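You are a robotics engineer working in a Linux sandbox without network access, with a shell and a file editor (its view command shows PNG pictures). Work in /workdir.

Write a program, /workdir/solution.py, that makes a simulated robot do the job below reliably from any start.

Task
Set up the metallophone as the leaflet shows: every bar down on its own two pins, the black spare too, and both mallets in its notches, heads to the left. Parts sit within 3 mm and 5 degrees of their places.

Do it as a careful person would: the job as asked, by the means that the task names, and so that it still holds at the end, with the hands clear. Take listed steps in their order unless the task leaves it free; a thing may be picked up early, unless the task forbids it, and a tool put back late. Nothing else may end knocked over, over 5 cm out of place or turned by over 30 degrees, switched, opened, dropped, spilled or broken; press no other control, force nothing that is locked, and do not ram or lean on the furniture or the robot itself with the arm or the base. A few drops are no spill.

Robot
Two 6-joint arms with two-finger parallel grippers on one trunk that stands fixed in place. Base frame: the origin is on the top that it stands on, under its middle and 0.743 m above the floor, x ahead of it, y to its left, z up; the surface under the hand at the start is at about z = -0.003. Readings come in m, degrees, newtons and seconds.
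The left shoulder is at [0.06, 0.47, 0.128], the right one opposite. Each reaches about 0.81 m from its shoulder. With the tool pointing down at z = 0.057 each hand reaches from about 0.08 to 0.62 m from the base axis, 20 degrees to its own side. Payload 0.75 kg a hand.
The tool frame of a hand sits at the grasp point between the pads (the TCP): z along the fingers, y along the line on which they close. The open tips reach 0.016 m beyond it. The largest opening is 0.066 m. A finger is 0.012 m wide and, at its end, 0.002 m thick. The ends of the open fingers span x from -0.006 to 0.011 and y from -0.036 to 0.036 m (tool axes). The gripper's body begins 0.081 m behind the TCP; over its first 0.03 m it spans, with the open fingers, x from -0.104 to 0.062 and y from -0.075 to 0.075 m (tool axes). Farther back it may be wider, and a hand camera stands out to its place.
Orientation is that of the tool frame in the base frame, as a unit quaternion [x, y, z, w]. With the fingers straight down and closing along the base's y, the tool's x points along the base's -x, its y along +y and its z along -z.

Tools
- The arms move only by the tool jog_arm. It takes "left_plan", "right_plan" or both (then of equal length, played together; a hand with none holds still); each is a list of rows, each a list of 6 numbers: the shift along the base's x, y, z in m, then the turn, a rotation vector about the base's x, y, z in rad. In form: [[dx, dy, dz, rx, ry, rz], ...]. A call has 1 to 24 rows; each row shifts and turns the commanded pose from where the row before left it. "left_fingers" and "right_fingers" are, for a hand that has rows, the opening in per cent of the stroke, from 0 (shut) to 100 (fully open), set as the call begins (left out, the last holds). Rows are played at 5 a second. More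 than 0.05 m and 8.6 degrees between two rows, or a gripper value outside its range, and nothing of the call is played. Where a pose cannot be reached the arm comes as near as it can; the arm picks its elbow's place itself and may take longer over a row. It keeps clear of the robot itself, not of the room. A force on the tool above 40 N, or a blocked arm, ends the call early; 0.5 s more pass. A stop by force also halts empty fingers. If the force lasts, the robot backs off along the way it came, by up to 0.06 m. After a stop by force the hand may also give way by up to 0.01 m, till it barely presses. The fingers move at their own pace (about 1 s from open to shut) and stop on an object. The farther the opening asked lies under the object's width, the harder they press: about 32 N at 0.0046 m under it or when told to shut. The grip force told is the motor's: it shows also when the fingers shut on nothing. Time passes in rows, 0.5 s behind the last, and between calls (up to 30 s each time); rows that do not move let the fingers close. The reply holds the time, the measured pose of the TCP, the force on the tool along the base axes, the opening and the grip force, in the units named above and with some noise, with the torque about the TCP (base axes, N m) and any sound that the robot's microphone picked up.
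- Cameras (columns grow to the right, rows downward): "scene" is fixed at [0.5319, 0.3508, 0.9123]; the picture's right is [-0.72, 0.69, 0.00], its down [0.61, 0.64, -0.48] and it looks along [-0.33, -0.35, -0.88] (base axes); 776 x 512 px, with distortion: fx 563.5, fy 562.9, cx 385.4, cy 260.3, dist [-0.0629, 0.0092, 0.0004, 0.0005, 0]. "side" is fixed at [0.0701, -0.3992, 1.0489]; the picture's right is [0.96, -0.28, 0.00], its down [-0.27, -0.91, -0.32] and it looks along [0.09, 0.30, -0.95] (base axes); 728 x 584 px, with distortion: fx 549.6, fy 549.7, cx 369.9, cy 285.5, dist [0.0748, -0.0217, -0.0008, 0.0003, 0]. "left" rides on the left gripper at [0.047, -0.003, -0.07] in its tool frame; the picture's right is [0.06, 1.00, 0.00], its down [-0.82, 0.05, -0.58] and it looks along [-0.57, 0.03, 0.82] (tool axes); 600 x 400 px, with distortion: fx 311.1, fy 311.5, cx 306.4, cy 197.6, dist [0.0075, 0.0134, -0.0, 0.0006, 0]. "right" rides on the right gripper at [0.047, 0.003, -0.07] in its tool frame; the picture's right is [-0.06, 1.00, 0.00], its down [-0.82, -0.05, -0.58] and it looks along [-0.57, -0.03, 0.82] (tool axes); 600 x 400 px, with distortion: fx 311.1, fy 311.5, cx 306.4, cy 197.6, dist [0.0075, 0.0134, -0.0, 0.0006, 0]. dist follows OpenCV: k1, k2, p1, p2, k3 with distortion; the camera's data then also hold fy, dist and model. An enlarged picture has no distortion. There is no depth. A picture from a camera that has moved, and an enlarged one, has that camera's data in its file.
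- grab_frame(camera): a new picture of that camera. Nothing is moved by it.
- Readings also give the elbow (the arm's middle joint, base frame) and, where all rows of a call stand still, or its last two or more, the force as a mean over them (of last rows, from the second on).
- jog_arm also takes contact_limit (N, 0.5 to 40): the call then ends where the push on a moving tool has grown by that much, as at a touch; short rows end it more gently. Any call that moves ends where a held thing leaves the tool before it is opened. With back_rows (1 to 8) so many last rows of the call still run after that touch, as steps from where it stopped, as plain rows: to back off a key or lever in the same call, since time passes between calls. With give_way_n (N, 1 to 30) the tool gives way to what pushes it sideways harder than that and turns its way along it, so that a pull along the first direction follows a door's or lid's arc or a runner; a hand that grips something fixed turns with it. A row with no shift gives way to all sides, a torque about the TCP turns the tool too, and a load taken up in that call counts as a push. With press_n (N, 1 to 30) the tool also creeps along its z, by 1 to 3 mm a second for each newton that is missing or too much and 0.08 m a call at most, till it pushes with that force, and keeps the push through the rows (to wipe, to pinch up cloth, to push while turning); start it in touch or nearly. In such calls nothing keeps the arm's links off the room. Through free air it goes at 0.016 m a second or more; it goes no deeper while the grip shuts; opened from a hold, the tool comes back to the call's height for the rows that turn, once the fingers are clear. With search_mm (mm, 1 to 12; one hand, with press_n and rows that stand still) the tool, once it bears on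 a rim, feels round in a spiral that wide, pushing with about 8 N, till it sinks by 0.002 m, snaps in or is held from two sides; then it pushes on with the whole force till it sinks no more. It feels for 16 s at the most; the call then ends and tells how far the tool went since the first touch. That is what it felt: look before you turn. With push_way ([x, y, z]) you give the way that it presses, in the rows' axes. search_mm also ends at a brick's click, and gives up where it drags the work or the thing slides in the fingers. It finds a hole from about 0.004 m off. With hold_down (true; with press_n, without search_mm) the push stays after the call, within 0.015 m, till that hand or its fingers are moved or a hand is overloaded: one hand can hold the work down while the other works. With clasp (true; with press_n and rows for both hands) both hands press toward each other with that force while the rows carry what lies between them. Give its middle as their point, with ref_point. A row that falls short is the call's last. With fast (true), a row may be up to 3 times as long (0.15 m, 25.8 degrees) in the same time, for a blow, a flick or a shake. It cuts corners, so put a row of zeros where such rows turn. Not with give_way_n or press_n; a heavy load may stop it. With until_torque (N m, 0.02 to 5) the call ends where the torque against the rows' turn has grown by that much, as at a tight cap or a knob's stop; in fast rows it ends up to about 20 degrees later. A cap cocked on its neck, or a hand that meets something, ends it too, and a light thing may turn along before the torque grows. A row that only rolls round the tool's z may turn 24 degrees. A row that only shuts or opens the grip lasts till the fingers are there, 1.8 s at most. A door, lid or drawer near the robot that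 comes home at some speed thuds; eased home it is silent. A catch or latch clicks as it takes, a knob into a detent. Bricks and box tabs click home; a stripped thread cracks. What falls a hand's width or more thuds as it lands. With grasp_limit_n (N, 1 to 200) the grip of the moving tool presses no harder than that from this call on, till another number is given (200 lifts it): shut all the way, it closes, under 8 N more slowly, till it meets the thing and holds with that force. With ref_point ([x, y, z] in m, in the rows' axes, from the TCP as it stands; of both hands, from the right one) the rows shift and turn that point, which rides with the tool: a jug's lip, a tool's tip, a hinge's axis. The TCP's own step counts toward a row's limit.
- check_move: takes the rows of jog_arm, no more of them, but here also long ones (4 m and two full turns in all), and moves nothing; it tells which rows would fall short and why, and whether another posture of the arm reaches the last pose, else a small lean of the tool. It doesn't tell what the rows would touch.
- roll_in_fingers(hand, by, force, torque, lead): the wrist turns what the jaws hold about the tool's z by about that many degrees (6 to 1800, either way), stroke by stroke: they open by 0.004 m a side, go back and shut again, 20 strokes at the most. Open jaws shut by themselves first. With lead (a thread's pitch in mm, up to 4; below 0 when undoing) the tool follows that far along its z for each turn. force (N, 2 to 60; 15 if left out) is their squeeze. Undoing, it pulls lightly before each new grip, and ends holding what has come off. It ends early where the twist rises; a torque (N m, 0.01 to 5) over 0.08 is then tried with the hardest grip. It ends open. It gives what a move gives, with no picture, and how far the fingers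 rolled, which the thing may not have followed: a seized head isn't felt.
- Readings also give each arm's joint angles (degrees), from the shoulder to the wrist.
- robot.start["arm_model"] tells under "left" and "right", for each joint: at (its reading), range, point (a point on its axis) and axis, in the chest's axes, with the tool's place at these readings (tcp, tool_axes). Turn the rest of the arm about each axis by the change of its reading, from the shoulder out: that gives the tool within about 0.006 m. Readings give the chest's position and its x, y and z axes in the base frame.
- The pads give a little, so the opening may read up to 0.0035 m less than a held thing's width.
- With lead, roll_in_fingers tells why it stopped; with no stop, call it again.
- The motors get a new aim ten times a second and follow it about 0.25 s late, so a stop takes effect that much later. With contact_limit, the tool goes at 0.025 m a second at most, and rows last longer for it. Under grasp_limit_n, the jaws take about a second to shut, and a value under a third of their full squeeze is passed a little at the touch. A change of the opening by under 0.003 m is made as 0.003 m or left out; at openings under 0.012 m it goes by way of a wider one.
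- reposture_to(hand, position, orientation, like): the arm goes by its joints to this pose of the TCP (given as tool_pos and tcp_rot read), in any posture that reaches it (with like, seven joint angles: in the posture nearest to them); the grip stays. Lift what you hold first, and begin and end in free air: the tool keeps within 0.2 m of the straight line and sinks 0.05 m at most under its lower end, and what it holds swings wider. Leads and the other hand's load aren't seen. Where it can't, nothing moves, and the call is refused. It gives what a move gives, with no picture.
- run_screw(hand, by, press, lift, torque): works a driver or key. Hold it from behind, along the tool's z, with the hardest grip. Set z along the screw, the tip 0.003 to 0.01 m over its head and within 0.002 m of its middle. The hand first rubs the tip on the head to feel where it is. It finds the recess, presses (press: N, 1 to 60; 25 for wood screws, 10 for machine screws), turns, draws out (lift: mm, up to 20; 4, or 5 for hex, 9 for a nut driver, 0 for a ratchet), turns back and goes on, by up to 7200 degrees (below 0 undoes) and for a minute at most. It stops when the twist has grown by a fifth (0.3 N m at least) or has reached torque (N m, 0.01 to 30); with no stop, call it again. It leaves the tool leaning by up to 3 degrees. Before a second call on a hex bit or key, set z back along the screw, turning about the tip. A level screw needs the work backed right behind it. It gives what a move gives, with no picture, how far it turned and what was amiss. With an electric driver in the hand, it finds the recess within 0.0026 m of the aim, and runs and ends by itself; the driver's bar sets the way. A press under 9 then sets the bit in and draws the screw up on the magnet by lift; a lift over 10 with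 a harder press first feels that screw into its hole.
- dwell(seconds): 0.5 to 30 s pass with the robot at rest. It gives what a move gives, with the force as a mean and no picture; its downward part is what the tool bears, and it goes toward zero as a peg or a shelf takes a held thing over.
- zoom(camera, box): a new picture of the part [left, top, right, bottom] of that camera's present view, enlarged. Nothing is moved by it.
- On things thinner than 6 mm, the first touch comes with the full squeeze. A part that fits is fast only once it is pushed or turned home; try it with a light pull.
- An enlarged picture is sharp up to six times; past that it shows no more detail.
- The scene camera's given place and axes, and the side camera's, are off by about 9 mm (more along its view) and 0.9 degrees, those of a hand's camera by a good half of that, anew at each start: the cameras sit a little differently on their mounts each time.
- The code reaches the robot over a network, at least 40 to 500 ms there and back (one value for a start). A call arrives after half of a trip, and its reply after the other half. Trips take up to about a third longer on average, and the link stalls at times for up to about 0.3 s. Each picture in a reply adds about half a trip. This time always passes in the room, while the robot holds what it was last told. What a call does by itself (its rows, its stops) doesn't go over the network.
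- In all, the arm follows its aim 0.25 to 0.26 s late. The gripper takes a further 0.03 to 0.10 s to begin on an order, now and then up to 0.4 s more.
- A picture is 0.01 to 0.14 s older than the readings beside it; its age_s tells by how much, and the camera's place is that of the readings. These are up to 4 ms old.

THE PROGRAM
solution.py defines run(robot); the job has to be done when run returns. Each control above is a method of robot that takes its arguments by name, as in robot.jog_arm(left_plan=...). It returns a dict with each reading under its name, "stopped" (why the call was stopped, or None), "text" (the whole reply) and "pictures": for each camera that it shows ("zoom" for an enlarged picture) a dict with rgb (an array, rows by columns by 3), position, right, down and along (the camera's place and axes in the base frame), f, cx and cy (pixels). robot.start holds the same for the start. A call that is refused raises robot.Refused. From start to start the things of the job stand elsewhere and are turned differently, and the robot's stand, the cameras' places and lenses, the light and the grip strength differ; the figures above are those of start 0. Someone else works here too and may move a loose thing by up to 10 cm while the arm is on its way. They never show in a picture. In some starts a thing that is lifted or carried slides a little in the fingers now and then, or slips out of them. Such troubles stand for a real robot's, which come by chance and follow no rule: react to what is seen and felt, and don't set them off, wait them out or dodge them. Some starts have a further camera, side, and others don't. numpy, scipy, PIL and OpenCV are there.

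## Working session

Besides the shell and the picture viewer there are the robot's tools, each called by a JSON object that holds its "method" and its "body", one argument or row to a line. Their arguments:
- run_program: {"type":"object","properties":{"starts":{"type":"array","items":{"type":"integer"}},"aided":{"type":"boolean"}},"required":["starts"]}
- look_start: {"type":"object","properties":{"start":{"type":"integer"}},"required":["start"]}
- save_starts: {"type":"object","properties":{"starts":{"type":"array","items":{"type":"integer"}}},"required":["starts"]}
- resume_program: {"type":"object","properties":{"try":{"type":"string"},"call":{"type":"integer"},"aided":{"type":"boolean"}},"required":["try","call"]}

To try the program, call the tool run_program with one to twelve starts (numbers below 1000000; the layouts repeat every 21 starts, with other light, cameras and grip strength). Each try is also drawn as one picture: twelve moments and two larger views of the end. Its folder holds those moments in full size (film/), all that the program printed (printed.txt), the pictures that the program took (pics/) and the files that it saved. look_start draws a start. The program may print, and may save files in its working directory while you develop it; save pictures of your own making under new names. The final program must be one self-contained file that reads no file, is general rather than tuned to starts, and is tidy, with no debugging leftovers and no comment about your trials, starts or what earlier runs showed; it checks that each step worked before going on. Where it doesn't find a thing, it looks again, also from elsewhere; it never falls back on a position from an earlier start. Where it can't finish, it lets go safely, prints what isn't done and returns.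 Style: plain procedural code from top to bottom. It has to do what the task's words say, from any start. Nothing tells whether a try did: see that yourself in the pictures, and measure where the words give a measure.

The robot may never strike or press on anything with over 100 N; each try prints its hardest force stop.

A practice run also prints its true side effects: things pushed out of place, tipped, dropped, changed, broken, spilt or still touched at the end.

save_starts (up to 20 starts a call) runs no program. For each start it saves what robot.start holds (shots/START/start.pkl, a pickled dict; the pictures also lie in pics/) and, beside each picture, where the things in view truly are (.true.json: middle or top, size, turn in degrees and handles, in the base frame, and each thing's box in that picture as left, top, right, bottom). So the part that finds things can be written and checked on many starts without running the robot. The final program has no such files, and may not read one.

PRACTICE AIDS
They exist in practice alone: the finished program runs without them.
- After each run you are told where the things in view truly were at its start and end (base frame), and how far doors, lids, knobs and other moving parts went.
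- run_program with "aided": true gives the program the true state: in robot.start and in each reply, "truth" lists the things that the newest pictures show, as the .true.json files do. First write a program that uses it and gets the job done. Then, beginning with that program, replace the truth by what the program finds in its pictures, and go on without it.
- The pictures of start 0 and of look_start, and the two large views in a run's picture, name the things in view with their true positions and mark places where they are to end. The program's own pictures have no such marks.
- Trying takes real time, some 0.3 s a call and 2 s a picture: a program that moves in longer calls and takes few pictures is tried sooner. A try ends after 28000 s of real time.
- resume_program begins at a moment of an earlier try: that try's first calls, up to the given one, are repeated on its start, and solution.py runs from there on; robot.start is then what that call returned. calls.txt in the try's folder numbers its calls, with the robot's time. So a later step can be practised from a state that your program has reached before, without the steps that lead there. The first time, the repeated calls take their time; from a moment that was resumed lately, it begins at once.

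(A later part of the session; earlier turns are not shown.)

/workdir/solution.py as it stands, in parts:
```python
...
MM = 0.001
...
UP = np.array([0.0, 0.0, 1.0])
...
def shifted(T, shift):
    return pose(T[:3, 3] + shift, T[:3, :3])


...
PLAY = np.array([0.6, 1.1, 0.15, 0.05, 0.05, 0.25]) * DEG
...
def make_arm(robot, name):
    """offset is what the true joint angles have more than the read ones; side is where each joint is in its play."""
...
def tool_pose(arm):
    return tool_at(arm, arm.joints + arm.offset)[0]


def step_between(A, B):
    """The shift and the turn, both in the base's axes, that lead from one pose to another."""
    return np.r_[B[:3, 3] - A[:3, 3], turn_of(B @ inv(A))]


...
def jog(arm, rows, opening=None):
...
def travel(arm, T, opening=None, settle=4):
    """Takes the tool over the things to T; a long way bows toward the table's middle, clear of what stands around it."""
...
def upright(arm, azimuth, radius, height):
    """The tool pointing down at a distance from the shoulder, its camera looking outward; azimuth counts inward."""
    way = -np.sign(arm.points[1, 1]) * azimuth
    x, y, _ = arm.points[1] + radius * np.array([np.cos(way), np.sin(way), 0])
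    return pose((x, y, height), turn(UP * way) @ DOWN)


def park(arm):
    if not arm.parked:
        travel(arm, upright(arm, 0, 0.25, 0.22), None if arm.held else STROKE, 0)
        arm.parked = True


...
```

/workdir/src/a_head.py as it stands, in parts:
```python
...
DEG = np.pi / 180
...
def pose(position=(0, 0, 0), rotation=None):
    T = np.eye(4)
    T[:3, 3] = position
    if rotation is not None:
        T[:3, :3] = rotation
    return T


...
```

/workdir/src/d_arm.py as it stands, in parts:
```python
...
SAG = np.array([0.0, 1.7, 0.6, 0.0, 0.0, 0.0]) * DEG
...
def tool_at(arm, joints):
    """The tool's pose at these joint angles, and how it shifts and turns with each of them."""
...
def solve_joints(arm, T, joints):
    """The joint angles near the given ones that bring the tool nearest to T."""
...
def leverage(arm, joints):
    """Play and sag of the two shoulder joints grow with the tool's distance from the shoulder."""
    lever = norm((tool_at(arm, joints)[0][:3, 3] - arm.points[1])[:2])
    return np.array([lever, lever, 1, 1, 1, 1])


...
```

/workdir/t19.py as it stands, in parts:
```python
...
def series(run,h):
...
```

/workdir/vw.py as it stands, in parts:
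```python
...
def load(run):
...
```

```bash
cd /workdir && sed -n '28,200p' runs/014_start12/trace.txt | cut -c1-150
```

```text
  15   36.5    fit#12 fingers sup 0.98 n 118 off 1.9 [ 2.5 -4.5  2.1] [-0.3  0.4 -0. ]
  15   36.5    fit#13 frame sup 0.95 n 445 off 0.2 [-0.1  0.1 -0.4] [-0.  -0.1  0. ]
  16   39.7    travel r [190.5 -94.  130. ] left [-0.   0.9  1.5] [0.2 0.2 0.4] w 65.9
  17   39.7    fit#14 fingers sup 0.96 n 116 off 1.9 [ 2.5 -4.4  2.1] [-0.3  0.3 -0. ]
  17   39.7    fit#15 frame sup 0.95 n 522 off 0.2 [-0.  -0.6  0.1] [ 0.  0. -0.]
  17   39.7   mount [-2.5  4.5 -2.1] offset [ 0.2  0.1  0.1 -1.7  0.9 -0.6]
  17   39.7   plan left cost 5.1 way -1 place -12 open 33 lean 30 seat
  17   39.7   inspect
  18   45.0    travel r [ 310.2 -470.1  220. ] left [-4.   0.5 -3.9] [ 0.1  0.1 -0.3] w 65.9
  20   52.5    travel l [278.4 281.4 103.1] left [-0.9  1.4  3.9] [0.7 0.5 0.3] w 65.9
  21   52.5    misfit 505.62 [-11.1 -11.1]
  21   52.5    spot h 14 s-black:0.78 s-orange:0.74 l-yellow:0.72 s-teal:0.58 l-purple:0.56 l-red:0.52 l-orange:0.40 l-teal:0.36
  21   52.5    fit#16 black sup 0.70 n 62 off 0.4 [-0.   0.6 -0.7] [ 0.2  0.  -0.5]
  21   52.5    fit#17 orange sup 0.90 n 80 off 0.9 [-0.9  0.4 -3. ] [ 2.2 -0.9 -0.5]
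  21   52.5    fit#18 yellow sup 0.85 n 85 off 0.6 [ 0.1 -0.3  1.5] [-1.2 -0.1 -0.8]
  21   52.5    misfit 525.95 [-11.9 -11.7]
  21   52.5   at [263.4 327.   13.3] yaw 18.5 tilt 0.2 
  21   52.5   plan left cost 4.5 way -1 place -12 open 40 lean 30 seat
  21   52.5   take
  22   56.5    go l [268.3 312.2  43.4] left [-0.4 -3.   0.8] [-0.5 -0.2 -0.4] w 40.0
  23   56.5    fit#19 black sup 0.72 n 103 off 1.5 [-0.5 -2.2  2.3] [-0.4  0.  -0.1]
  24   59.5    go l [268.5 310.   26.8] left [ 1.3 -0.1  1.1] [-0.3 -0.  -0.1] w 40.0
  26   63.2    go l [269.5 310.9  49.2] left [-1.2  1.  -3.8] [0.3 0.5 0.2] w 18.9
  27   65.1    go l [268.3 311.9 103.1] left [ 0.4  0.1 -1.1] [0.2 0.  0.1] w 18.9
  27   65.1   carry_over
  30   77.0    travel l [ 328.  -116.8  103.1] left [-0.4  2.8 -0.9] [1.1 0.4 0.2] w 18.9
  31   77.0    fit#20 black sup 0.86 n 121 off 4.5 [-0.1 -2.3 -5.1] [-3.1 -0.7 -0.1]
  31   77.0    grip [ 0.1 -7.   1.2] w 18.9
  31   77.0    fit#21 frame sup 0.79 n 188 off 1.6 [-4.   2.7 -1.8] [ 0.3  0.1 -0.1]
  31   77.0   seat_load
  32   80.5    go l [ 328.  -118.2   61.1] left [ 1.1 -0.5 -0.7] [ 0.2 -0.1  0.1] w 18.9
  33   80.5    fit#22 black sup 0.95 n 133 off 0.3 [-0.  -0.2 -0.2] [-0.2  0.3  0. ]
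  33   80.5    grip [ 0.1 -6.8  1.4] w 18.9
  33   80.5    fit#23 frame sup 0.63 n 99 off 0.9 [0.7 0.2 0.2] [ 0.   0.2 -0.3]
  33   80.5    misfit 1.73 [18.7 18.5]
  34   83.4    go l [ 328.  -118.3   61.2] left [1.3 0.9 0.6] [-0.1 -0.5  0.2] w 18.9
  35   83.4    fit#24 black sup 0.93 n 130 off 0.3 [ 0.   0.  -0.1] [-0.1  0.1 -0. ]
  35   83.4    grip [ 0.1 -6.8  1.4] w 18.9
  35   83.4    fit#25 frame sup 0.65 n 108 off 0.4 [0.  0.1 0.3] [ 0.   0.  -0.1]
  35   83.4    misfit 1.61 [19.8 20. ]
  36   86.3    go l [ 328.1 -118.3   61.3] left [-0.8  1.9 -0.8] [ 0.2 -0.1 -0.1] w 18.9
  37   86.3    fit#26 black sup 0.95 n 134 off 0.1 [-0.  0.  0.] [ 0. -0.  0.]
  37   86.3    grip [ 0.1 -6.8  1.4] w 18.9
  37   86.3    fit#27 frame sup 0.64 n 105 off 0.2 [-0.1 -0.1 -0.2] [-0. -0. -0.]
  37   86.3    misfit 1.60 [19.1 18.9]
  38   89.3    go l [ 328.1 -118.3   61.3] left [-0.3 -0.4  2.9] [-0.4 -0.   0. ] w 18.9
  39   89.3    fit#28 black sup 0.90 n 126 off 0.2 [ 0.  -0.1  0. ] [ 0.   0.1 -0. ]
  39   89.3    grip [ 0.1 -6.7  1.4] w 18.9
  39   89.3    fit#29 frame sup 0.69 n 117 off 0.3 [ 0.2  0.1 -0.1] [ 0.  -0.  -0.1]
  39   89.3    misfit 0.77 [22.3 22.7]
  40   92.8    go l [ 328.1 -118.4   49.8] left [ 1.2 -2.   6.8] [-0.6 -0.4 -0.2] w 18.9
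  41   92.8    fit#30 black sup 0.97 n 135 off 0.2 [-0.   0.1  0. ] [-0.   0.2  0. ]
  41   92.8    grip [ 0.1 -6.8  1.4] w 18.9
  41   92.8    fit#31 frame sup 0.71 n 106 off 1.3 [ 0.8  0.2 -1.2] [ 0.4 -0.4 -0. ]
  41   92.8    misfit 2.34 [14.7 14.9]
  42   95.8    go l [ 329.5 -120.1   62.3] left [ 0.3  2.4 -5.1] [ 0.8 -0.3  0.1] w 18.9
  43   95.8    fit#32 black sup 0.95 n 132 off 0.1 [0.  0.  0.1] [ 0.1  0.2 -0. ]
  43   95.8    grip [ 0.1 -6.8  1.4] w 18.9
  43   95.8    fit#33 frame sup 0.66 n 95 off 0.4 [ 0.6 -0.3 -0.6] [ 0.1 -0.3  0.2]
  44   98.8    go l [ 328.2 -118.3   61.2] left [-0.6 -1.2  2.5] [-0.6 -0.2  0.2] w 18.9
  45   98.8    fit#34 black sup 0.93 n 130 off 0.2 [-0.  -0.1 -0.1] [-0.1 -0.2  0. ]
  45   98.8    grip [ 0.1 -6.8  1.4] w 18.9
  45   98.8    fit#35 frame sup 0.69 n 119 off 0.7 [-0.3  0.   1.1] [-0.2  0.3  0. ]
  45   98.8    misfit 1.67 [21.9 22.7]
  46  101.7    go l [ 328.1 -118.3   61.3] left [-2.6  2.1 -0.5] [0.2 0.3 0.2] w 18.9
  47  101.7    fit#36 black sup 0.92 n 129 off 0.2 [0.  0.1 0. ] [ 0.   0.1 -0. ]
  47  101.7    grip [ 0.1 -6.8  1.4] w 18.9
  47  101.7    fit#37 frame sup 0.66 n 110 off 0.7 [-0.7 -0.1  0. ] [-0.1  0.1 -0. ]
  47  101.7    misfit 3.03 [19.6 19.4]
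  48  104.8    go l [ 328.2 -118.3   61.2] left [ 1.5 -0.   2.1] [-0.2 -0.3  0.1] w 18.9
  49  104.8    fit#38 black sup 0.92 n 129 off 0.2 [-0.  0. -0.] [ 0.   0.2 -0. ]
  49  104.8    grip [ 0.1 -6.8  1.4] w 18.9
  49  104.8    fit#39 frame sup 0.67 n 114 off 0.3 [ 0.   0.  -0.1] [-0.  0. -0.]
  49  104.8    misfit 1.56 [21.8 22. ]
  50  107.7    go l [ 328.2 -118.2   61.3] left [ 2.3 -0.4  2.4] [-0.3 -0.8  0.2] w 18.9
  51  107.7    fit#40 black sup 0.93 n 131 off 0.1 [0.  0.1 0. ] [0. 0. 0.]
  51  107.7    grip [ 0.1 -6.9  1.4] w 18.9
  51  107.7    fit#41 frame sup 0.71 n 123 off 0.3 [ 0.  -0.   0.3] [-0.  0. -0.]
  51  107.7    misfit 2.33 [21.7 22.3]
  52  110.7    go l [ 328.2 -118.2   61.3] left [0.5 0.2 1.8] [-0.3 -0.2  0.2] w 18.9
  53  110.7    fit#42 black sup 0.91 n 128 off 0.2 [-0.  -0.1 -0.1] [-0.1 -0.   0. ]
  53  110.7    grip [ 0.1 -6.8  1.5] w 18.9
  53  110.7    fit#43 frame sup 0.66 n 113 off 0.2 [-0.3 -0.1  0.1] [-0. -0. -0.]
  53  110.7    misfit 0.51 [21.4 21.6]
  54  114.2    go l [ 328.2 -118.3   49.8] left [-0.5  0.2  3.6] [-0.2 -0.2 -0. ] w 18.9
  55  114.2    fit#44 black sup 0.92 n 128 off 0.6 [0.  0.2 0.2] [ 0.1 -0.6 -0. ]
  55  114.2    grip [ 0.1 -7.   1.3] w 18.9
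  55  114.2    fit#45 frame sup 0.67 n 83 off 0.5 [ 0.4 -0.2  0.1] [-0.1  0.1 -0.1]
  55  114.2    misfit 0.67 [12.  12.5]
  56  117.1    go l [ 328.1 -118.2   49.6] left [-0.3  0.3 -0.7] [-0.2 -0.1  0.1] w 18.9
  57  117.1    fit#46 black sup 0.97 n 133 off 0.4 [-0. -0. -0.] [-0.1 -0.4  0.1]
  57  117.1    grip [ 0.1 -6.9  1.3] w 18.9
  57  117.1    fit#47 frame sup 0.56 n 65 off 0.6 [-0.7  0.4  0. ] [ 0.2  0.  -0. ]
  57  117.1    fit#48 frame sup 0.64 n 75 off 1.0 [-3.1  2.4  1.3] [ 0.3  0.6 -1. ]
  57  117.1    misfit 2.03 [6.5 7.2]
  58  120.0    go l [ 327.2 -119.5   40.5] left [0.1 0.3 2.2] [-0.1 -0.1  0.2] w 18.9
  58  120.0    let_go
  60  123.7     go l [ 326.2 -118.6   60.9] left [-2.   2.3 -6.8] [0.6 0.6 0.1] w 25.0
  61  125.6     go l [ 324.2 -116.3  102.8] left [-0.3  0.7 -0.7] [0.1 0.1 0.2] w 25.0
  61  125.6   inspect
  62  127.9    travel l [ 324.9 -105.6  103. ] left [ 0.1 -0.4 -0.8] [ 0.4  0.2 -0. ] w 65.6
  63  127.9    fit#49 frame sup 0.69 n 203 off 1.9 [ 4.  -2.2 -1.4] [-0.3 -0.7  1.3]
  63  127.9    misfit 1.85 [1.3 2.1]
  63  127.9    fit#50 black sup 0.96 n 87 off 1.0 [ 0.6  0.5 -1.7] [ 0.6 -0.1  0.2]
  63  127.9    misfit 0.81 [-2.  -1.3]
  63  127.9   at [ 329.9 -132.2   23.4] yaw -170.8 tilt 0.6 SEATED
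  63  127.9  advance ======== long red bar
  63  127.9   plan left cost 1.3 way 1 place 18 open 40 lean 0 seat
  63  127.9   inspect
  65  135.0    travel l [171.4 314.7 104. ] left [-0.7 -3.7  8.6] [-1.2 -1.  -0.1] w 65.6
  66  135.0    misfit 220.08 [-31.2 -31.2]
  66  135.0    spot h 14 l-red:0.65 s-orange:0.64 s-teal:0.61 l-yellow:0.46 l-teal:0.44
  66  135.0    fit#51 red sup 0.76 n 97 off 2.4 [ 1.1  2.3 12. ] [ 6.1 -0.3 -0.9]
  66  135.0    fit#52 orange sup 0.85 n 86 off 2.3 [2.4 4.4 1.8] [-3.1  0.4 -1.7]
  66  135.0    fit#53 teal sup 0.96 n 80 off 2.3 [ 1.3 -0.   6.2] [-2.2 -0.2 -2.8]
  66  135.0    misfit 206.74 [-24.2 -14.1]
  66  135.0   at [183.8 275.9  26. ] yaw 18.9 tilt 6.1 
  66  135.0   plan left cost 1.1 way -1 place -18 open 40 lean 10 seat
  66  135.0   take
  69  146.6    travel l [188.5 262.1 103.8] left [ 1.4  3.2 -1.7] [-0.3  0.1  0.2] w 65.6
  70  149.3    go l [188.5 262.1  54.4] left [ 2.7 -3.4  3.7] [-0.6 -0.2  0. ] w 39.7
  71  149.3    fit#54 red sup 0.85 n 145 off 2.3 [ 0.8 -0.1  0.5] [-4.5  0.4 -0.3]
  72  152.5    go l [188.9 262.9  37.1] left [-1.9 -0.4 -0. ] [ 0.2  0.1 -0.6] w 39.7
  74  156.2    go l [187.4 262.9  58.6] left [-1.5  3.2 -3.5] [0.4 0.3 0.5] w 18.9
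  75  158.1    go l [185.9 266.1 103.5] left [-0.1  0.5  1.3] [0.1 0.3 0.2] w 18.9
  75  158.1   carry_over
  77  165.2    travel l [198.4 124.9 103.3] left [ 2.3  1.3 -1.7] [0.2 0.6 0.1] w 18.9
  78  165.2    fit#55 red sup 0.95 n 161 off 5.1 [-0.1  7.6 -4.8] [-1.9 -0.8  0.3]
  78  165.2    grip [ -0.  -25.9  -1. ] w 18.9
  78  165.2    fit#56 frame sup 0.93 n 141 off 1.9 [ 4.9 -1.6  4. ] [-0.  -0.3  0.1]
  78  165.2   seat_load
  79  168.1    go l [190.4 123.4  79.7] left [ 0.6 -3.8  2.7] [-0.5 -0.2 -0. ] w 18.9
  80  168.1    fit#57 red sup 0.93 n 156 off 0.6 [-0.1  0.2 -0.4] [ 0.1 -0.5  0. ]
  80  168.1    grip [  0.  -26.1  -0.5] w 18.9
  80  168.1    fit#58 frame sup 0.95 n 173 off 1.1 [ 1.1 -0.1 -1.6] [ 0.   0.4 -0.1]
  80  168.1    misfit 2.64 [22.4 22.8]
  81  171.0    go l [190.2 123.2  80.2] left [-0.2  1.6 -1.7] [ 0.3 -0.2  0.2] w 18.9
  82  171.0    fit#59 red sup 0.91 n 153 off 0.4 [ 0.  -0.1 -0.1] [-0.2 -0.2  0. ]
  82  171.0    grip [  0.  -26.1  -0.5] w 18.9
  82  171.0    fit#60 frame sup 0.96 n 158 off 0.2 [-0.1 -0.1 -0.2] [ 0.   0.1 -0. ]
  82  171.0    misfit 1.72 [17.8 17.9]
  83  173.9    go l [190.3 123.2  80.2] left [-0.2  1.6 -1.6] [0.3 0.1 0.1] w 18.9
  84  173.9    fit#61 red sup 0.94 n 157 off 0.3 [ 0.  0. -0.] [ 0.  -0.2 -0. ]
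  84  173.9    grip [  0.  -26.1  -0.4] w 18.9
  84  173.9    fit#62 frame sup 0.96 n 161 off 0.3 [-0.2 -0.2 -0.3] [-0.  0. -0.]
  84  173.9    misfit 1.74 [18.  17.9]
  85  176.8    go l [190.2 123.1  80.3] left [0.3 1.  0.5] [ 0.2  0.  -0.1] w 18.9
  86  176.8    fit#63 red sup 0.88 n 148 off 0.4 [ 0.  -0.1 -0.1] [-0.3 -0.2 -0. ]
  86  176.8    grip [ -0.  -26.1  -0.4] w 18.9
  86  176.8    fit#64 frame sup 0.96 n 155 off 0.2 [ 0.1  0.3 -0.1] [0. 0. 0.]
  86  176.8    misfit 1.02 [20.2 19.6]
  87  180.3    go l [190.2 123.1  68.8] left [ 1.3 -3.   5.4] [-0.5 -0.1  0.1] w 18.9
  88  180.3    fit#65 red sup 0.86 n 144 off 0.5 [0.1 0.  0.1] [-0.4 -0.5 -0.1]
  88  180.3    grip [ -0.1 -26.1  -0.7] w 18.9
  88  180.3    fit#66 frame sup 0.98 n 169 off 0.1 [ 0.2 -0.1 -0. ] [-0.  0. -0.]
  88  180.3    misfit 3.49 [14.  13.4]
  89  183.2    go l [191.4 120.   81.5] left [-2.5  3.6 -6.3] [1.2 0.4 0. ] w 18.9
  90  183.2    fit#67 red sup 0.83 n 140 off 0.5 [ 0.  -0.1  0. ] [-0.4 -0.9  0. ]
  90  183.2    grip [ -0.1 -26.   -0.9] w 18.9
  90  183.2    fit#68 frame sup 0.95 n 154 off 0.2 [-0.  -0.1  0.4] [-0.1 -0.1 -0.1]
  91  186.1    go l [190.1 122.8  79.9] left [-0.3 -0.6  0.7] [-0.3  0.4 -0.1] w 18.9
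  92  186.1    fit#69 red sup 0.86 n 144 off 0.5 [-0.  -0.1 -0.4] [-0.5 -0.2  0. ]
  92  186.1    grip [ -0.1 -25.8  -0.7] w 18.9
  92  186.1    fit#70 frame sup 0.96 n 158 off 0.1 [-0.1  0.2 -0.2] [-0.  0.  0.]
  92  186.1    misfit 0.93 [20.4 19.1]
  93  189.1    go l [190.1 122.8  80.1] left [ 0.5 -1.5  2.3] [-0.4  0.2 -0.1] w 18.9
  94  189.1    fit#71 red sup 0.85 n 142 off 0.1 [-0.  0. -0.] [-0.  -0.1 -0. ]
  94  189.1    grip [ -0.1 -25.8  -0.7] w 18.9
  94  189.1    fit#72 frame sup 0.95 n 155 off 0.3 [-0.  0.  0.] [0.  0.  0.1]
  94  189.1    misfit 1.75 [21.9 21.5]
  95  192.0    go l [190.1 122.7  80.1] left [ 0.5 -1.5  1.9] [-0.2 -0.2 -0. ] w 18.9
  96  192.0    fit#73 red sup 0.85 n 142 off 0.1 [0. 0. 0.] [-0.1 -0.   0. ]
  96  192.0    grip [ -0.1 -25.8  -0.8] w 18.9
```

```bash
cd /workdir && cat > t21.py <<'E'
from t19 import *
np.set_printoptions(precision=2,formatter={'float':lambda x:'%6.2f'%x})
def track(run,h):
    arm,q0,S=series(run,h)
    T0=tool_at(arm,q0-SAG*leverage(arm,q0))[0]; out=[]
    for n,dp,dR,q,still in S:
        a=solve_joints(arm,pose(T0[:3,3]+dp,dR@T0[:3,:3]),q); out.append((n,q,a,leverage(arm,q)[0],still))
    return arm,out
if __name__=='__main__':
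    arm,S=track(sys.argv[1],sys.argv[2]); pq=S[0][1]
    for n,q,a,r,still in S:
        if int(sys.argv[3])<=n<=int(sys.argv[4]): print('%3d r%.2f'%(n,r),still,'dq',(q-pq)/DEG,'lag',(a-q+SAG*leverage(arm,q))/DEG)
        pq=q
E
python3 t21.py 14 left 20 105
```

```text
 20 r0.29 1 dq [ 21.80  20.00  -7.41  -4.97   2.76  77.60] lag [  0.31   0.47  -0.25  -0.52   0.01   0.43]
 22 r0.26 1 dq [ -1.36   1.44  11.78  -1.51 -14.64   0.23] lag [ -0.49   0.54   0.14  -0.45   0.16   0.52]
 24 r0.26 1 dq [ -0.47   2.14   0.73  -0.06  -3.03   0.41] lag [ -0.27   0.71   0.20  -0.22   0.24   0.67]
 25 r0.26 1 dq [ -0.01   0.14   0.10  -0.12   0.07   0.33] lag [ -0.26   0.57   0.10  -0.10   0.18   0.35]
 26 r0.26 0 dq [ -0.08  -2.20  -1.00   0.36   3.67  -0.82] lag [ -0.18  -0.65  -0.39  -0.20   0.53  -0.23]
 27 r0.26 0 dq [ -0.02  -6.04  -4.46   0.16  10.47  -2.14] lag [ -0.16  -0.81  -0.47  -0.02   0.57  -0.38]
 28 r0.38 0 dq [  7.74   7.70 -16.73   8.33  -9.52 -57.28] lag [  0.50   0.47  -0.48  -0.12  -0.08  -0.42]
 29 r0.51 0 dq [  5.27  12.26 -18.77   6.71 -11.71 -60.43] lag [  0.34   0.47  -0.45  -0.02  -0.51  -0.29]
 30 r0.65 1 dq [  3.32  18.41 -27.26   7.38  -9.66 -62.04] lag [  0.22   0.61  -0.68   0.40  -0.19  -0.44]
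 32 r0.65 1 dq [ -0.20  -0.72  11.08   2.34 -14.24  -4.02] lag [ -0.51  -1.25   0.40   0.74  -0.66  -0.96]
 34 r0.65 1 dq [ -0.08  -0.17   0.16   0.42  -0.23  -0.59] lag [ -0.47  -1.07  -0.25   0.88  -0.09  -0.93]
 36 r0.65 1 dq [ -0.03  -0.02   0.13   0.66   0.44  -0.62] lag [ -0.47   0.20  -0.71   0.68  -0.06  -0.59]
 38 r0.65 1 dq [ -0.01  -0.02  -0.44   0.35  -0.04   0.02] lag [ -0.46   0.38  -0.63   0.30   0.03  -0.23]
 40 r0.65 1 dq [ -0.07   0.88  -0.02   0.37  -1.11  -0.80] lag [ -0.42   0.49   0.48   0.28  -0.41  -0.59]
 42 r0.65 1 dq [ -0.00  -0.10  -0.29  -0.80   1.03   0.46] lag [ -0.42  -1.23  -0.05   0.75  -0.46  -0.39]
 44 r0.65 1 dq [  0.18  -1.06   1.20   0.73  -1.44   0.24] lag [  0.27  -0.99  -0.06   0.42   0.09   0.01]
 46 r0.65 1 dq [ -0.01  -0.06   0.26  -0.17   0.90   0.27] lag [ -0.42   0.36  -0.62   0.23  -0.20  -0.24]
 48 r0.65 1 dq [ -0.24   0.41  -1.06  -0.10   0.28  -0.24] lag [ -0.30   0.28  -0.18   0.28  -0.35  -0.28]
 50 r0.65 1 dq [  0.01   0.07  -0.11  -0.21  -0.16   0.03] lag [ -0.27   0.30   0.11   0.72  -0.13  -0.42]
 52 r0.65 1 dq [ -0.02  -0.07   0.18   0.61   0.23  -0.18] lag [ -0.25   0.50  -0.39   0.39   0.16  -0.29]
 54 r0.65 1 dq [  0.05   0.48   1.02   0.53  -1.40  -0.74] lag [ -0.28   0.87  -0.20   0.31  -0.02  -0.25]
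 56 r0.65 1 dq [  0.18   0.45  -0.03  -0.66  -0.37   0.46] lag [  0.47   0.88  -0.49  -0.15   0.32   0.45]
 58 r0.65 0 dq [  0.04   0.45   0.24   0.16  -0.69  -0.07] lag [  0.43   0.96   0.05   0.09  -0.07  -0.34]
 59 r0.65 1 dq [  0.18  -0.01   0.26  -0.63  -0.11   0.17] lag [  0.25   0.96  -0.20   0.72   0.05  -0.51]
 60 r0.64 0 dq [  0.03  -1.20  -0.65  -0.51   2.53   1.06] lag [  0.22  -0.65  -1.09   0.35   0.26  -0.03]
 61 r0.64 0 dq [  0.00  -2.72  -4.43  -1.55   7.05   2.42] lag [  0.21  -0.38  -1.67   0.29   0.46  -0.04]
 62 r0.64 1 dq [ -0.31  -0.29  -0.46  -1.26   3.29   0.43] lag [ -0.46  -0.83  -0.58   0.44  -0.26  -0.20]
 64 r0.43 0 dq [ -5.85 -32.17  46.59  -3.82  -1.03  -0.10] lag [ -0.53  -1.09   0.93   0.26  -0.27   0.04]
 65 r0.19 1 dq [ -1.35 -37.42  36.48  -7.25  13.90   8.69] lag [ -1.18   0.21   0.01   0.20   0.14  -0.96]
 67 r0.21 0 dq [ -0.61   3.50  -1.44   1.00  -2.35  58.59] lag [  0.24   0.36  -0.51  -0.08  -0.11   0.40]
 68 r0.22 0 dq [  0.84   3.15  -1.90   0.47  -2.41  60.22] lag [  0.32   0.33  -0.33  -0.22  -0.11   0.37]
 69 r0.24 1 dq [  1.09   2.89  -1.59   0.05  -2.35  60.45] lag [  0.19   0.59  -0.70  -0.18   0.17   0.30]
 70 r0.25 1 dq [  0.69   6.19   4.25   0.03 -10.82   0.27] lag [  0.40   0.58   0.39  -0.39  -0.02   0.62]
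 72 r0.24 1 dq [ -0.61   0.10   5.41   1.99  -8.94  -3.10] lag [ -0.42   0.53   0.41   0.02  -0.26  -0.12]
 73 r0.24 1 dq [  0.05  -0.07   0.18  -0.29  -0.31   0.25] lag [ -0.47   0.59   0.23   0.31   0.04  -0.37]
 74 r0.24 0 dq [ -0.08  -3.34  -1.55  -0.37   5.41   0.87] lag [ -0.39  -0.09  -0.67   0.24   0.41  -0.29]
 75 r0.24 0 dq [ -0.20  -6.01  -6.07  -0.20  12.35   0.62] lag [ -0.19   0.04  -0.42  -0.05  -0.26   0.25]
 76 r0.31 0 dq [  0.95  17.39 -16.22   4.57   4.49 -50.09] lag [  0.44   0.55  -0.68  -0.16   0.01  -0.25]
 77 r0.37 1 dq [  5.01  13.82 -16.70   3.38   8.18 -46.18] lag [  0.43   0.39  -0.57  -0.06  -0.02   0.26]
 79 r0.38 1 dq [  3.43   1.44   1.11  -2.09  -4.20   3.40] lag [  0.21   0.30   0.38  -0.19  -0.09   0.52]
 81 r0.37 1 dq [  0.10   0.68  -0.01  -0.56   0.80   0.59] lag [  0.12   0.31  -0.30   0.12   0.18   0.05]
 83 r0.37 1 dq [  0.02   0.20  -0.30  -0.05   0.46  -0.03] lag [  0.14   0.34  -0.53   0.17   0.26  -0.12]
 85 r0.37 1 dq [ -0.00   0.02  -0.43  -0.09   0.53  -0.11] lag [  0.21   0.37  -0.51   0.24   0.15  -0.04]
 87 r0.38 1 dq [  0.18   0.92   0.06  -0.04  -1.57   0.22] lag [  0.29   0.55   0.54  -0.01  -0.36   0.25]
 89 r0.37 1 dq [  0.20  -0.10  -0.05  -0.17   1.28   0.51] lag [  0.08  -0.86  -0.40   0.08  -0.20  -0.07]
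 91 r0.38 1 dq [  0.27  -0.06  -1.15  -0.75   1.41   0.58] lag [  0.40  -0.81  -0.43  -0.46   0.06   0.50]
 93 r0.38 1 dq [  0.24  -0.02  -0.37  -0.65   0.24   0.55] lag [  0.45  -0.76  -0.22  -0.52  -0.04   0.60]
 95 r0.38 1 dq [  0.30   0.02  -0.02  -0.54  -0.01   0.64] lag [  0.30  -0.75   0.06  -0.25  -0.10   0.25]
 97 r0.38 1 dq [  0.04   0.01  -0.02  -0.23  -0.08   0.13] lag [ -0.12  -0.00   0.30   0.10  -0.02  -0.34]
 99 r0.38 1 dq [  0.02   0.02   0.02   0.03   0.22  -0.09] lag [ -0.18   0.04   0.50   0.29  -0.06  -0.42]
101 r0.37 1 dq [ -0.01   0.82   1.50   0.51  -2.18  -0.30] lag [ -0.19   0.29   0.29   0.02  -0.04  -0.49]
103 r0.37 0 dq [  0.06   0.66   0.84  -0.00  -1.53  -0.26] lag [ -0.25   0.53   0.45   0.20  -0.22  -0.48]
104 r0.37 1 dq [ -0.13   0.02   0.28   0.30  -0.30  -0.32] lag [ -0.12   0.50   0.17  -0.10   0.08  -0.16]
105 r0.37 0 dq [  0.02  -1.12  -1.56  -0.20   3.53   0.32] lag [ -0.14  -0.98  -0.32  -0.16   0.15   0.24]
```

```bash
cd /workdir; ls -l --time-style=full-iso solution.py runs/014_start12/film.png runs/014_start12/pics/000_left.png| cut -c30-; tail -32 runs/014_start12/trace.txt | cut -c1-150; grep -n "fit#.*ball" runs/014_start12/trace.txt | wc -l
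```

```text
619 1970-01-01 00:00:00.000000000 +0000 runs/014_start12/film.png
028 1970-01-01 00:00:00.000000000 +0000 runs/014_start12/pics/000_left.png
840 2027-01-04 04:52:08.435257053 +0000 solution.py
 157  306.3   plan right cost 1.1 way 1 place 82 open 27 lean 12 seat
 157  306.3   take
 158  310.6    go r [361.8  10.2  42.4] left [-0.4  1.5  3.3] [0.8 0.2 0.7] w 26.9
 159  310.6    fit#115 ball sup 0.68 n 81 off 1.1 [0.2 0.4 3.7] [-1.1 -0.   0.1]
 160  313.9    go r [361.9   9.6  23.5] left [ 2.2 -0.8 -0.5] [-0.7  0.1 -0.5] w 26.9
 162  317.6    go r [364.1   8.8  45. ] left [-0.3 -2.5 -6.2] [-0.7  0.2 -0.4] w 3.5
 163  319.7    go r [363.8   6.3 103.6] left [0.8 0.8 1.1] [-0.  -0.2 -0.2] w 3.5
 163  319.7   carry_over
 164  323.4    travel r [133.7 -19.7 104. ] left [0.7 3.5 3.9] [ 0.5 -0.3  0.4] w 3.5
 165  323.4    fit#116 ball sup 0.33 n 23 off 1.4 [-0.1  1.4  2.3] [-2.3  0.  -0.5]
 165  323.4    fit#117 ball sup 0.39 n 36 off 1.8 [0.2 3.4 3.2] [3.8 0.  0.3]
 165  323.4    SETBACK the first mallet is not seen in the fingers
 165  323.4  advance ======== first mallet
 165  323.4   empty_hand
 165  323.4    carry_over
 166  326.7     travel r [300. -16. 166.] left [-0.2 -2.8 -1.4] [-0.1  0.5 -0.3] w 3.5
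 166  326.7     SETBACK the right arm does not reach there
 166  326.7  advance ======== first mallet
 166  326.7   empty_hand
 166  326.7    carry_over
 167  328.4     travel r [300.  -18.7 166. ] left [-0.2  0.5  0.2] [-0.1  0.1  0.1] w 3.5
 167  328.4     SETBACK the right arm does not reach there
 167  328.4  advance ======== first mallet
 167  328.4   empty_hand
 167  328.4    carry_over
 168  330.2     travel r [300.  -18.2 166. ] left [-0.2  0.   0.3] [ 0.  0. -0.] w 3.5
 168  330.2     SETBACK the right arm does not reach there
 168  330.2  advance ======== first mallet
 168  330.2   empty_hand
 168  330.2    carry_over
 169  331.9     travel r [300.  -18.2 166. ] left [ 0.3 -0.3  0.3] [-0.  0.  0.] w 3.5
 169  331.9     SETBACK the right arm does not reach there
4
```

```bash
cd /workdir && python3 vw.py 14 3 1.1 114 115 117 46+48 51+52+53 54 55+56 65+66 49+50
```

```text
(60, 60)
```

View /workdir/m0.png

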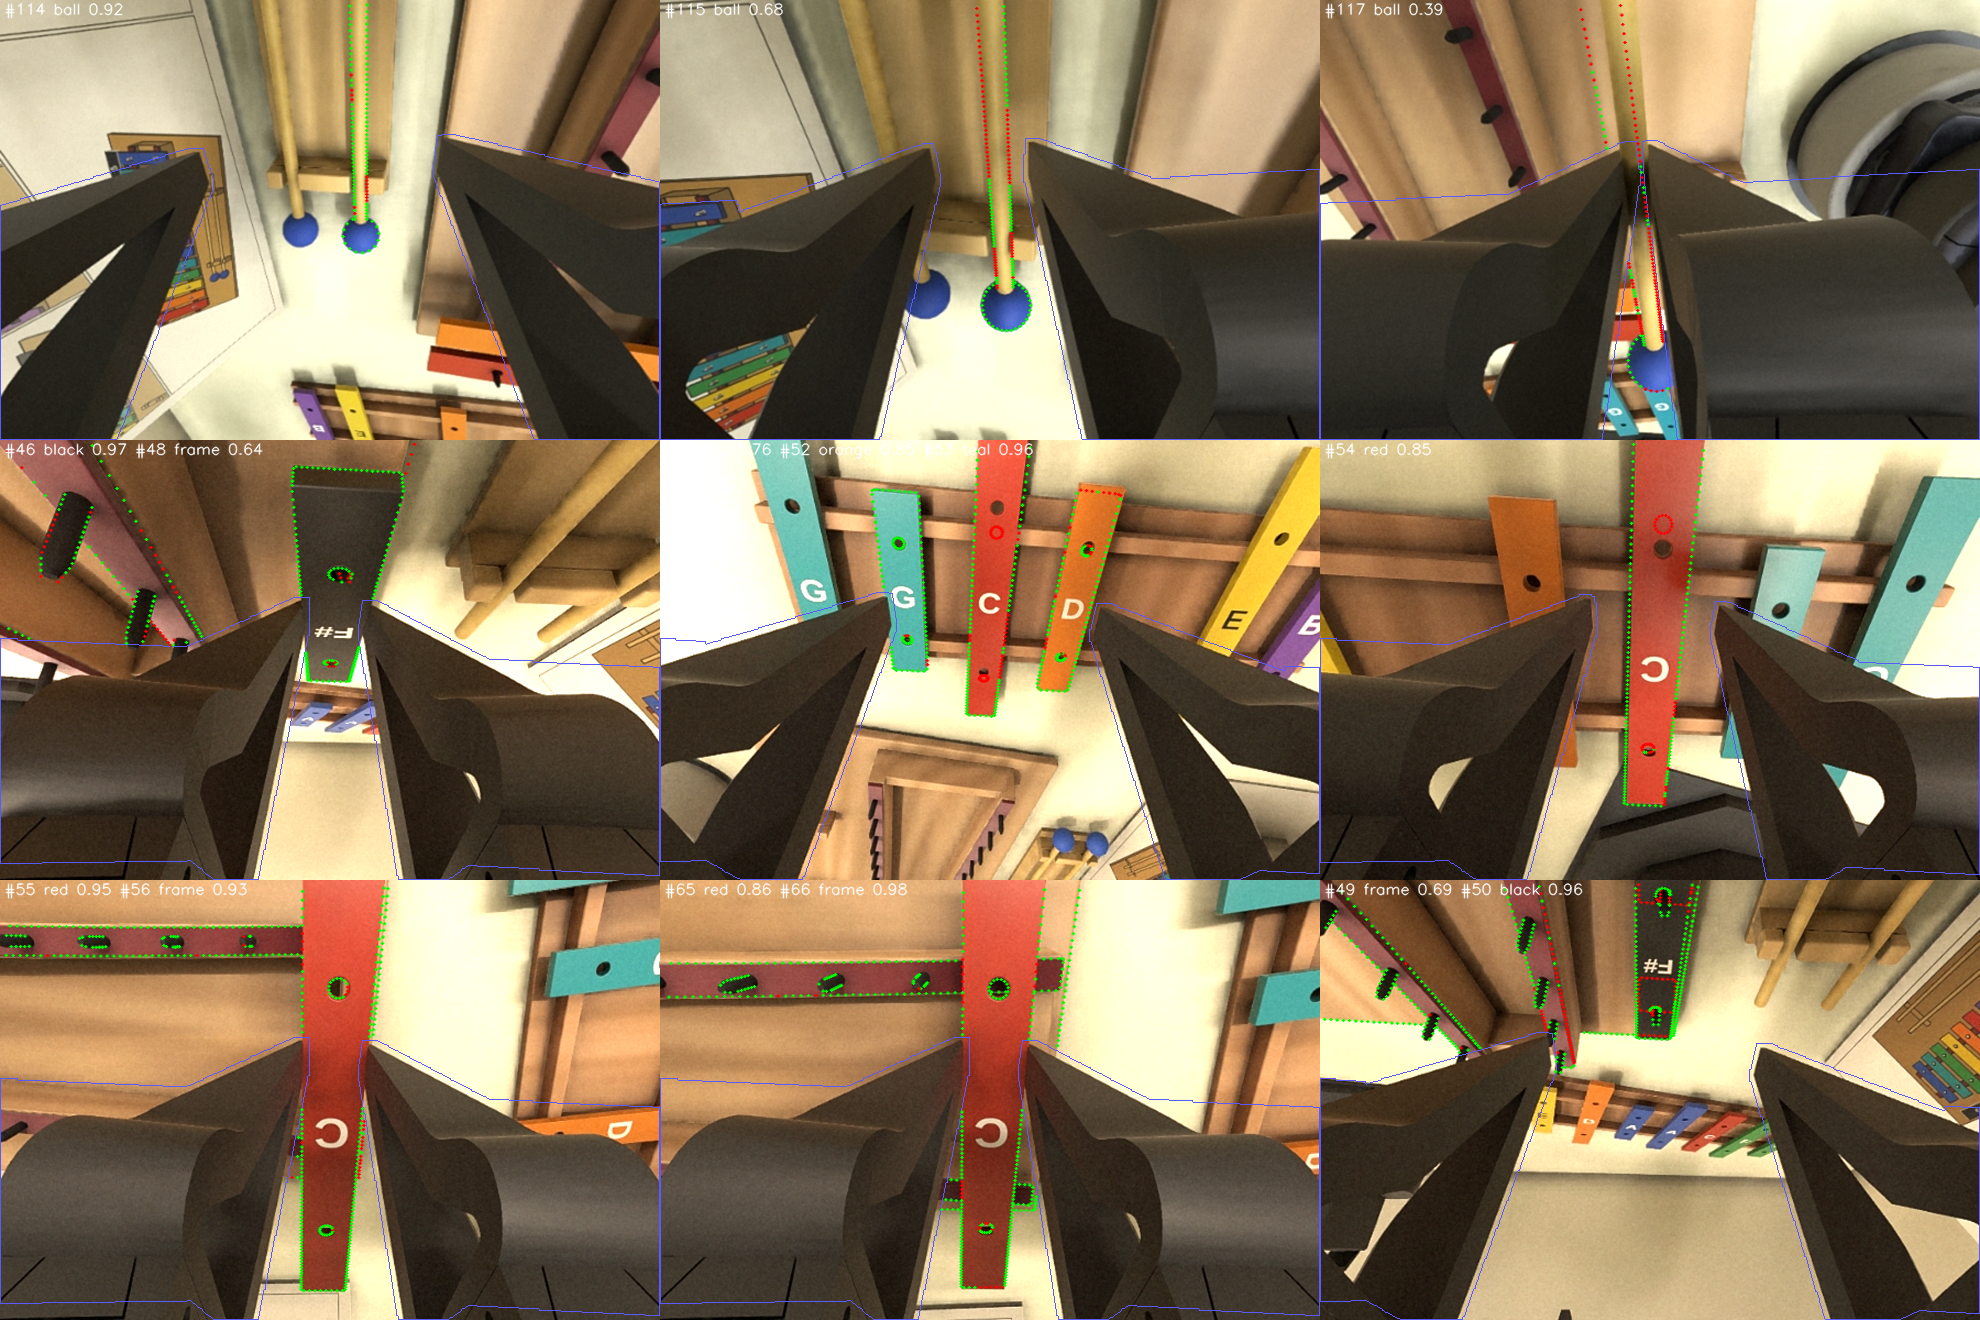

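```bash
cd /workdir && cat > exp2.py <<'E'
import pickle
PLAY0=np.array([0.33,0.33,0.4,0.18,0.18,0.33])*DEG
def play_of(arm,q):
    r=leverage(arm,q)[0]; p=PLAY0.copy(); p[1]+=0.85*r*DEG; return p
def send(arm,aims,counts,settle):
    qs=[arm.aim]
    for a,n in zip(aims,counts):
        t=np.linspace(0,1,n+1)[1:]; t=t*t*(3-2*t); b=qs[-1]; qs+=[b+u*(a-b) for u in t]
    Ts=[tool_at(arm,q)[0] for q in qs]
    jog(arm,[step_between(a,b) for a,b in zip(Ts,Ts[1:])]+[np.zeros(6)]*settle); arm.aim=aims[-1]
def A(arm,T,gain,nt,n,settle=4):
    ch=(solve_joints(arm,T,arm.joints)-arm.joints)*gain; p=play_of(arm,arm.joints); q0=arm.joints
    side=np.where(np.abs(ch)>0.04*DEG,np.sign(ch),arm.side); a1=arm.aim+p*(side-arm.side)
    send(arm,[a1,a1+ch],[nt,n],settle); arm.side=np.clip(side+(ch-(arm.joints-q0))/p,-1,1)
def B(arm,T,gain):
    ch=(solve_joints(arm,T,arm.joints)-arm.joints)*gain; p=play_of(arm,arm.joints)
    dn=solve_joints(arm,shifted(T,-UP*0.008),arm.joints)-solve_joints(arm,T,arm.joints)
    way=np.where(np.abs(dn)>0.05*DEG,np.sign(dn),1.0)
    end=arm.aim+ch+p*(way-arm.side)
    send(arm,[end-dn-way*(2*p+0.15*DEG),end-dn,end],[4,2,5],4); arm.side=way
def run(robot):
    arms=[make_arm(robot,'left'),make_arm(robot,'right')]; rng=np.random.default_rng(1); LOG=[]
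    for a in arms: park(a)
    for k,r,pitch in ((0,0.38,0),(0,0.55,0),(1,0.47,0)):
        arm=arms[k]; park(arms[1-k]); H=upright(arm,62*DEG,r,0.1)
        travel(arm,shifted(H,UP*0.03)); arm.aim=arm.joints+(PLAY*arm.side-SAG)*leverage(arm,arm.joints)
        for trial in range(18):
            mode=('A1','A3','B')[trial%3]; T=shifted(H,np.r_[rng.normal(0,2,2),0]*MM)
            A(arm,shifted(T,UP*0.02),1,1,4,2); A(arm,T,1,1,5); errs=[step_between(T,tool_pose(arm))]
            for it in range(2):
                if mode=='B': B(arm,T,0.9)
                else: A(arm,T,0.9,int(mode[1]),3)
                errs.append(step_between(T,tool_pose(arm)))
            P=shifted(tool_pose(arm),-UP*0.01); A(arm,P,1,3 if mode=='A3' else 1,6); errs.append(step_between(P,tool_pose(arm)))
            R=H[:3,:3]; LOG.append((k,r,mode,np.array(errs)[:,:3]@R))
    pickle.dump(LOG,open('log.pkl','wb'))
E
cat src/[a-d]_*.py exp2.py > solution.py
```

```text
(no output)
```

{"method": "run_program", "body": {
  "starts": [12]
}}

```text
start 12: the program ran to its end; ended at 805 s after 279 calls; force stops 0; side effects: none; picture: runs/015_start12/film.png
truly, at the start (base frame, m): metallophone frame middle [0.21, -0.036, 0.028], turned -80.0 degrees; long red bar middle [0.181, 0.29, 0.017], turned 19.0 degrees; long orange bar middle [0.308, -0.353, 0.017], turned -5.0 degrees; long yellow bar middle [0.308, 0.334, 0.017], turned 19.0 degrees; long green bar middle [0.487, -0.369, 0.017], turned -5.0 degrees; long teal bar middle [0.096, 0.261, 0.017], turned 19.0 degrees; long blue bar middle [0.398, -0.361, 0.017], turned -5.0 degrees; long purple bar middle [0.351, 0.349, 0.017], turned 19.0 degrees; short red bar middle [0.443, -0.365, 0.017], turned -5.0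 degrees; short orange bar middle [0.223, 0.305, 0.017], turned 19.0 degrees; short yellow bar middle [0.263, -0.349, 0.017], turned -5.0 degrees; short green bar middle [0.532, -0.373, 0.017], turned -5.0 degrees; short teal bar middle [0.138, 0.275, 0.017], turned 19.0 degrees; short blue bar middle [0.353, -0.357, 0.017], turned -5.0 degrees; spare black bar middle [0.266, 0.32, 0.017], turned 19.0 degrees; ball mallet middle [0.369, -0.028, 0.02], turned -80.0 degrees
truly, at the end (base frame, m): metallophone frame middle [0.21, -0.036, 0.028], turned -80.0 degrees; long red bar middle [0.181, 0.29, 0.017], turned 19.0 degrees; long orange bar middle [0.308, -0.353, 0.017], turned -5.0 degrees; long yellow bar middle [0.308, 0.334, 0.017], turned 19.0 degrees; long green bar middle [0.487, -0.369, 0.017], turned -5.0 degrees; long teal bar middle [0.096, 0.261, 0.017], turned 19.0 degrees; long blue bar middle [0.398, -0.361, 0.017], turned -5.0 degrees; long purple bar middle [0.351, 0.349, 0.017], turned 19.0 degrees; short red bar middle [0.443, -0.365, 0.017], turned -5.0 degrees; short orange bar middle [0.223, 0.305, 0.017], turned 19.0 degrees; short yellow bar middle [0.263, -0.349, 0.017], turned -5.0 degrees; short green bar middle [0.532, -0.373, 0.017], turned -5.0 degrees; short teal bar middle [0.138, 0.275, 0.017], turned 19.0 degrees; short blue bar middle [0.353, -0.357, 0.017], turned -5.0 degrees; spare black bar middle [0.266, 0.32, 0.017], turned 19.0 degrees; ball mallet middle [0.369, -0.028, 0.02], turned -80.0 degrees
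```

```bash
cd /workdir && python3 - <<'E'
import pickle,numpy as np
np.set_printoptions(precision=2,suppress=True,linewidth=200)
L=pickle.load(open('runs/015_start12/log.pkl','rb'))
for key in sorted({x[:2] for x in L})+[None]:
  for m in ('A1','A3','B'):
    E=np.array([x[3] for x in L if (key is None or x[:2]==key) and x[2]==m])*1000
    print(key,m,'rms rad,tan,z: first',np.sqrt((E[:,0]**2).mean(0)),'c1',np.sqrt((E[:,1]**2).mean(0)),'c2',np.sqrt((E[:,2]**2).mean(0)),'descent',np.sqrt((E[:,3]**2).mean(0)),'mean',E[:,3].mean(0))
E
```

```text
(0, 0.38) A1 rms rad,tan,z: first [0.97 0.95 0.73] c1 [0.63 1.41 1.32] c2 [1.11 1.   1.28] descent [0.88 1.03 1.  ] mean [0.59 0.1  0.87]
(0, 0.38) A3 rms rad,tan,z: first [0.83 0.5  1.28] c1 [0.99 0.64 0.74] c2 [1.15 0.91 0.57] descent [0.88 0.54 0.69] mean [0.39 0.26 0.4 ]
(0, 0.38) B rms rad,tan,z: first [0.68 0.51 0.45] c1 [0.7  0.48 1.22] c2 [0.44 0.62 0.84] descent [0.85 0.22 0.58] mean [ 0.79 -0.11  0.15]
(0, 0.55) A1 rms rad,tan,z: first [0.62 1.   2.18] c1 [1.5  1.36 3.31] c2 [1.34 0.46 1.38] descent [0.8  0.51 2.44] mean [-0.21 -0.11  2.07]
(0, 0.55) A3 rms rad,tan,z: first [1.1  0.89 2.41] c1 [1.07 0.74 2.96] c2 [1.12 0.79 2.62] descent [0.91 0.24 1.89] mean [-0.71 -0.09  1.35]
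(0, 0.55) B rms rad,tan,z: first [1.42 0.63 1.97] c1 [1.29 1.31 6.04] c2 [0.56 0.78 2.28] descent [0.64 0.28 1.43] mean [-0.23 -0.16 -0.2 ]
(1, 0.47) A1 rms rad,tan,z: first [1.05 0.58 1.24] c1 [0.65 0.8  0.93] c2 [0.71 0.73 1.33] descent [1.27 0.92 1.11] mean [-0.93  0.57  0.22]
(1, 0.47) A3 rms rad,tan,z: first [1.17 0.68 0.43] c1 [0.93 1.02 2.08] c2 [1.41 1.18 1.31] descent [0.91 0.67 1.18] mean [ 0.16 -0.12  0.38]
(1, 0.47) B rms rad,tan,z: first [1.02 1.1  0.56] c1 [1.   1.45 1.44] c2 [1.11 0.53 1.04] descent [0.94 0.48 0.68] mean [ 0.53  0.15 -0.08]
None A1 rms rad,tan,z: first [0.9  0.86 1.51] c1 [1.01 1.22 2.13] c2 [1.09 0.76 1.33] descent [1.   0.85 1.65] mean [-0.18  0.19  1.05]
None A3 rms rad,tan,z: first [1.05 0.71 1.59] c1 [1.   0.81 2.13] c2 [1.23 0.97 1.72] descent [0.9  0.52 1.34] mean [-0.05  0.02  0.71]
None B rms rad,tan,z: first [1.08 0.79 1.21] c1 [1.03 1.16 3.65] c2 [0.76 0.65 1.52] descent [0.82 0.35 0.97] mean [ 0.36 -0.04 -0.04]
```

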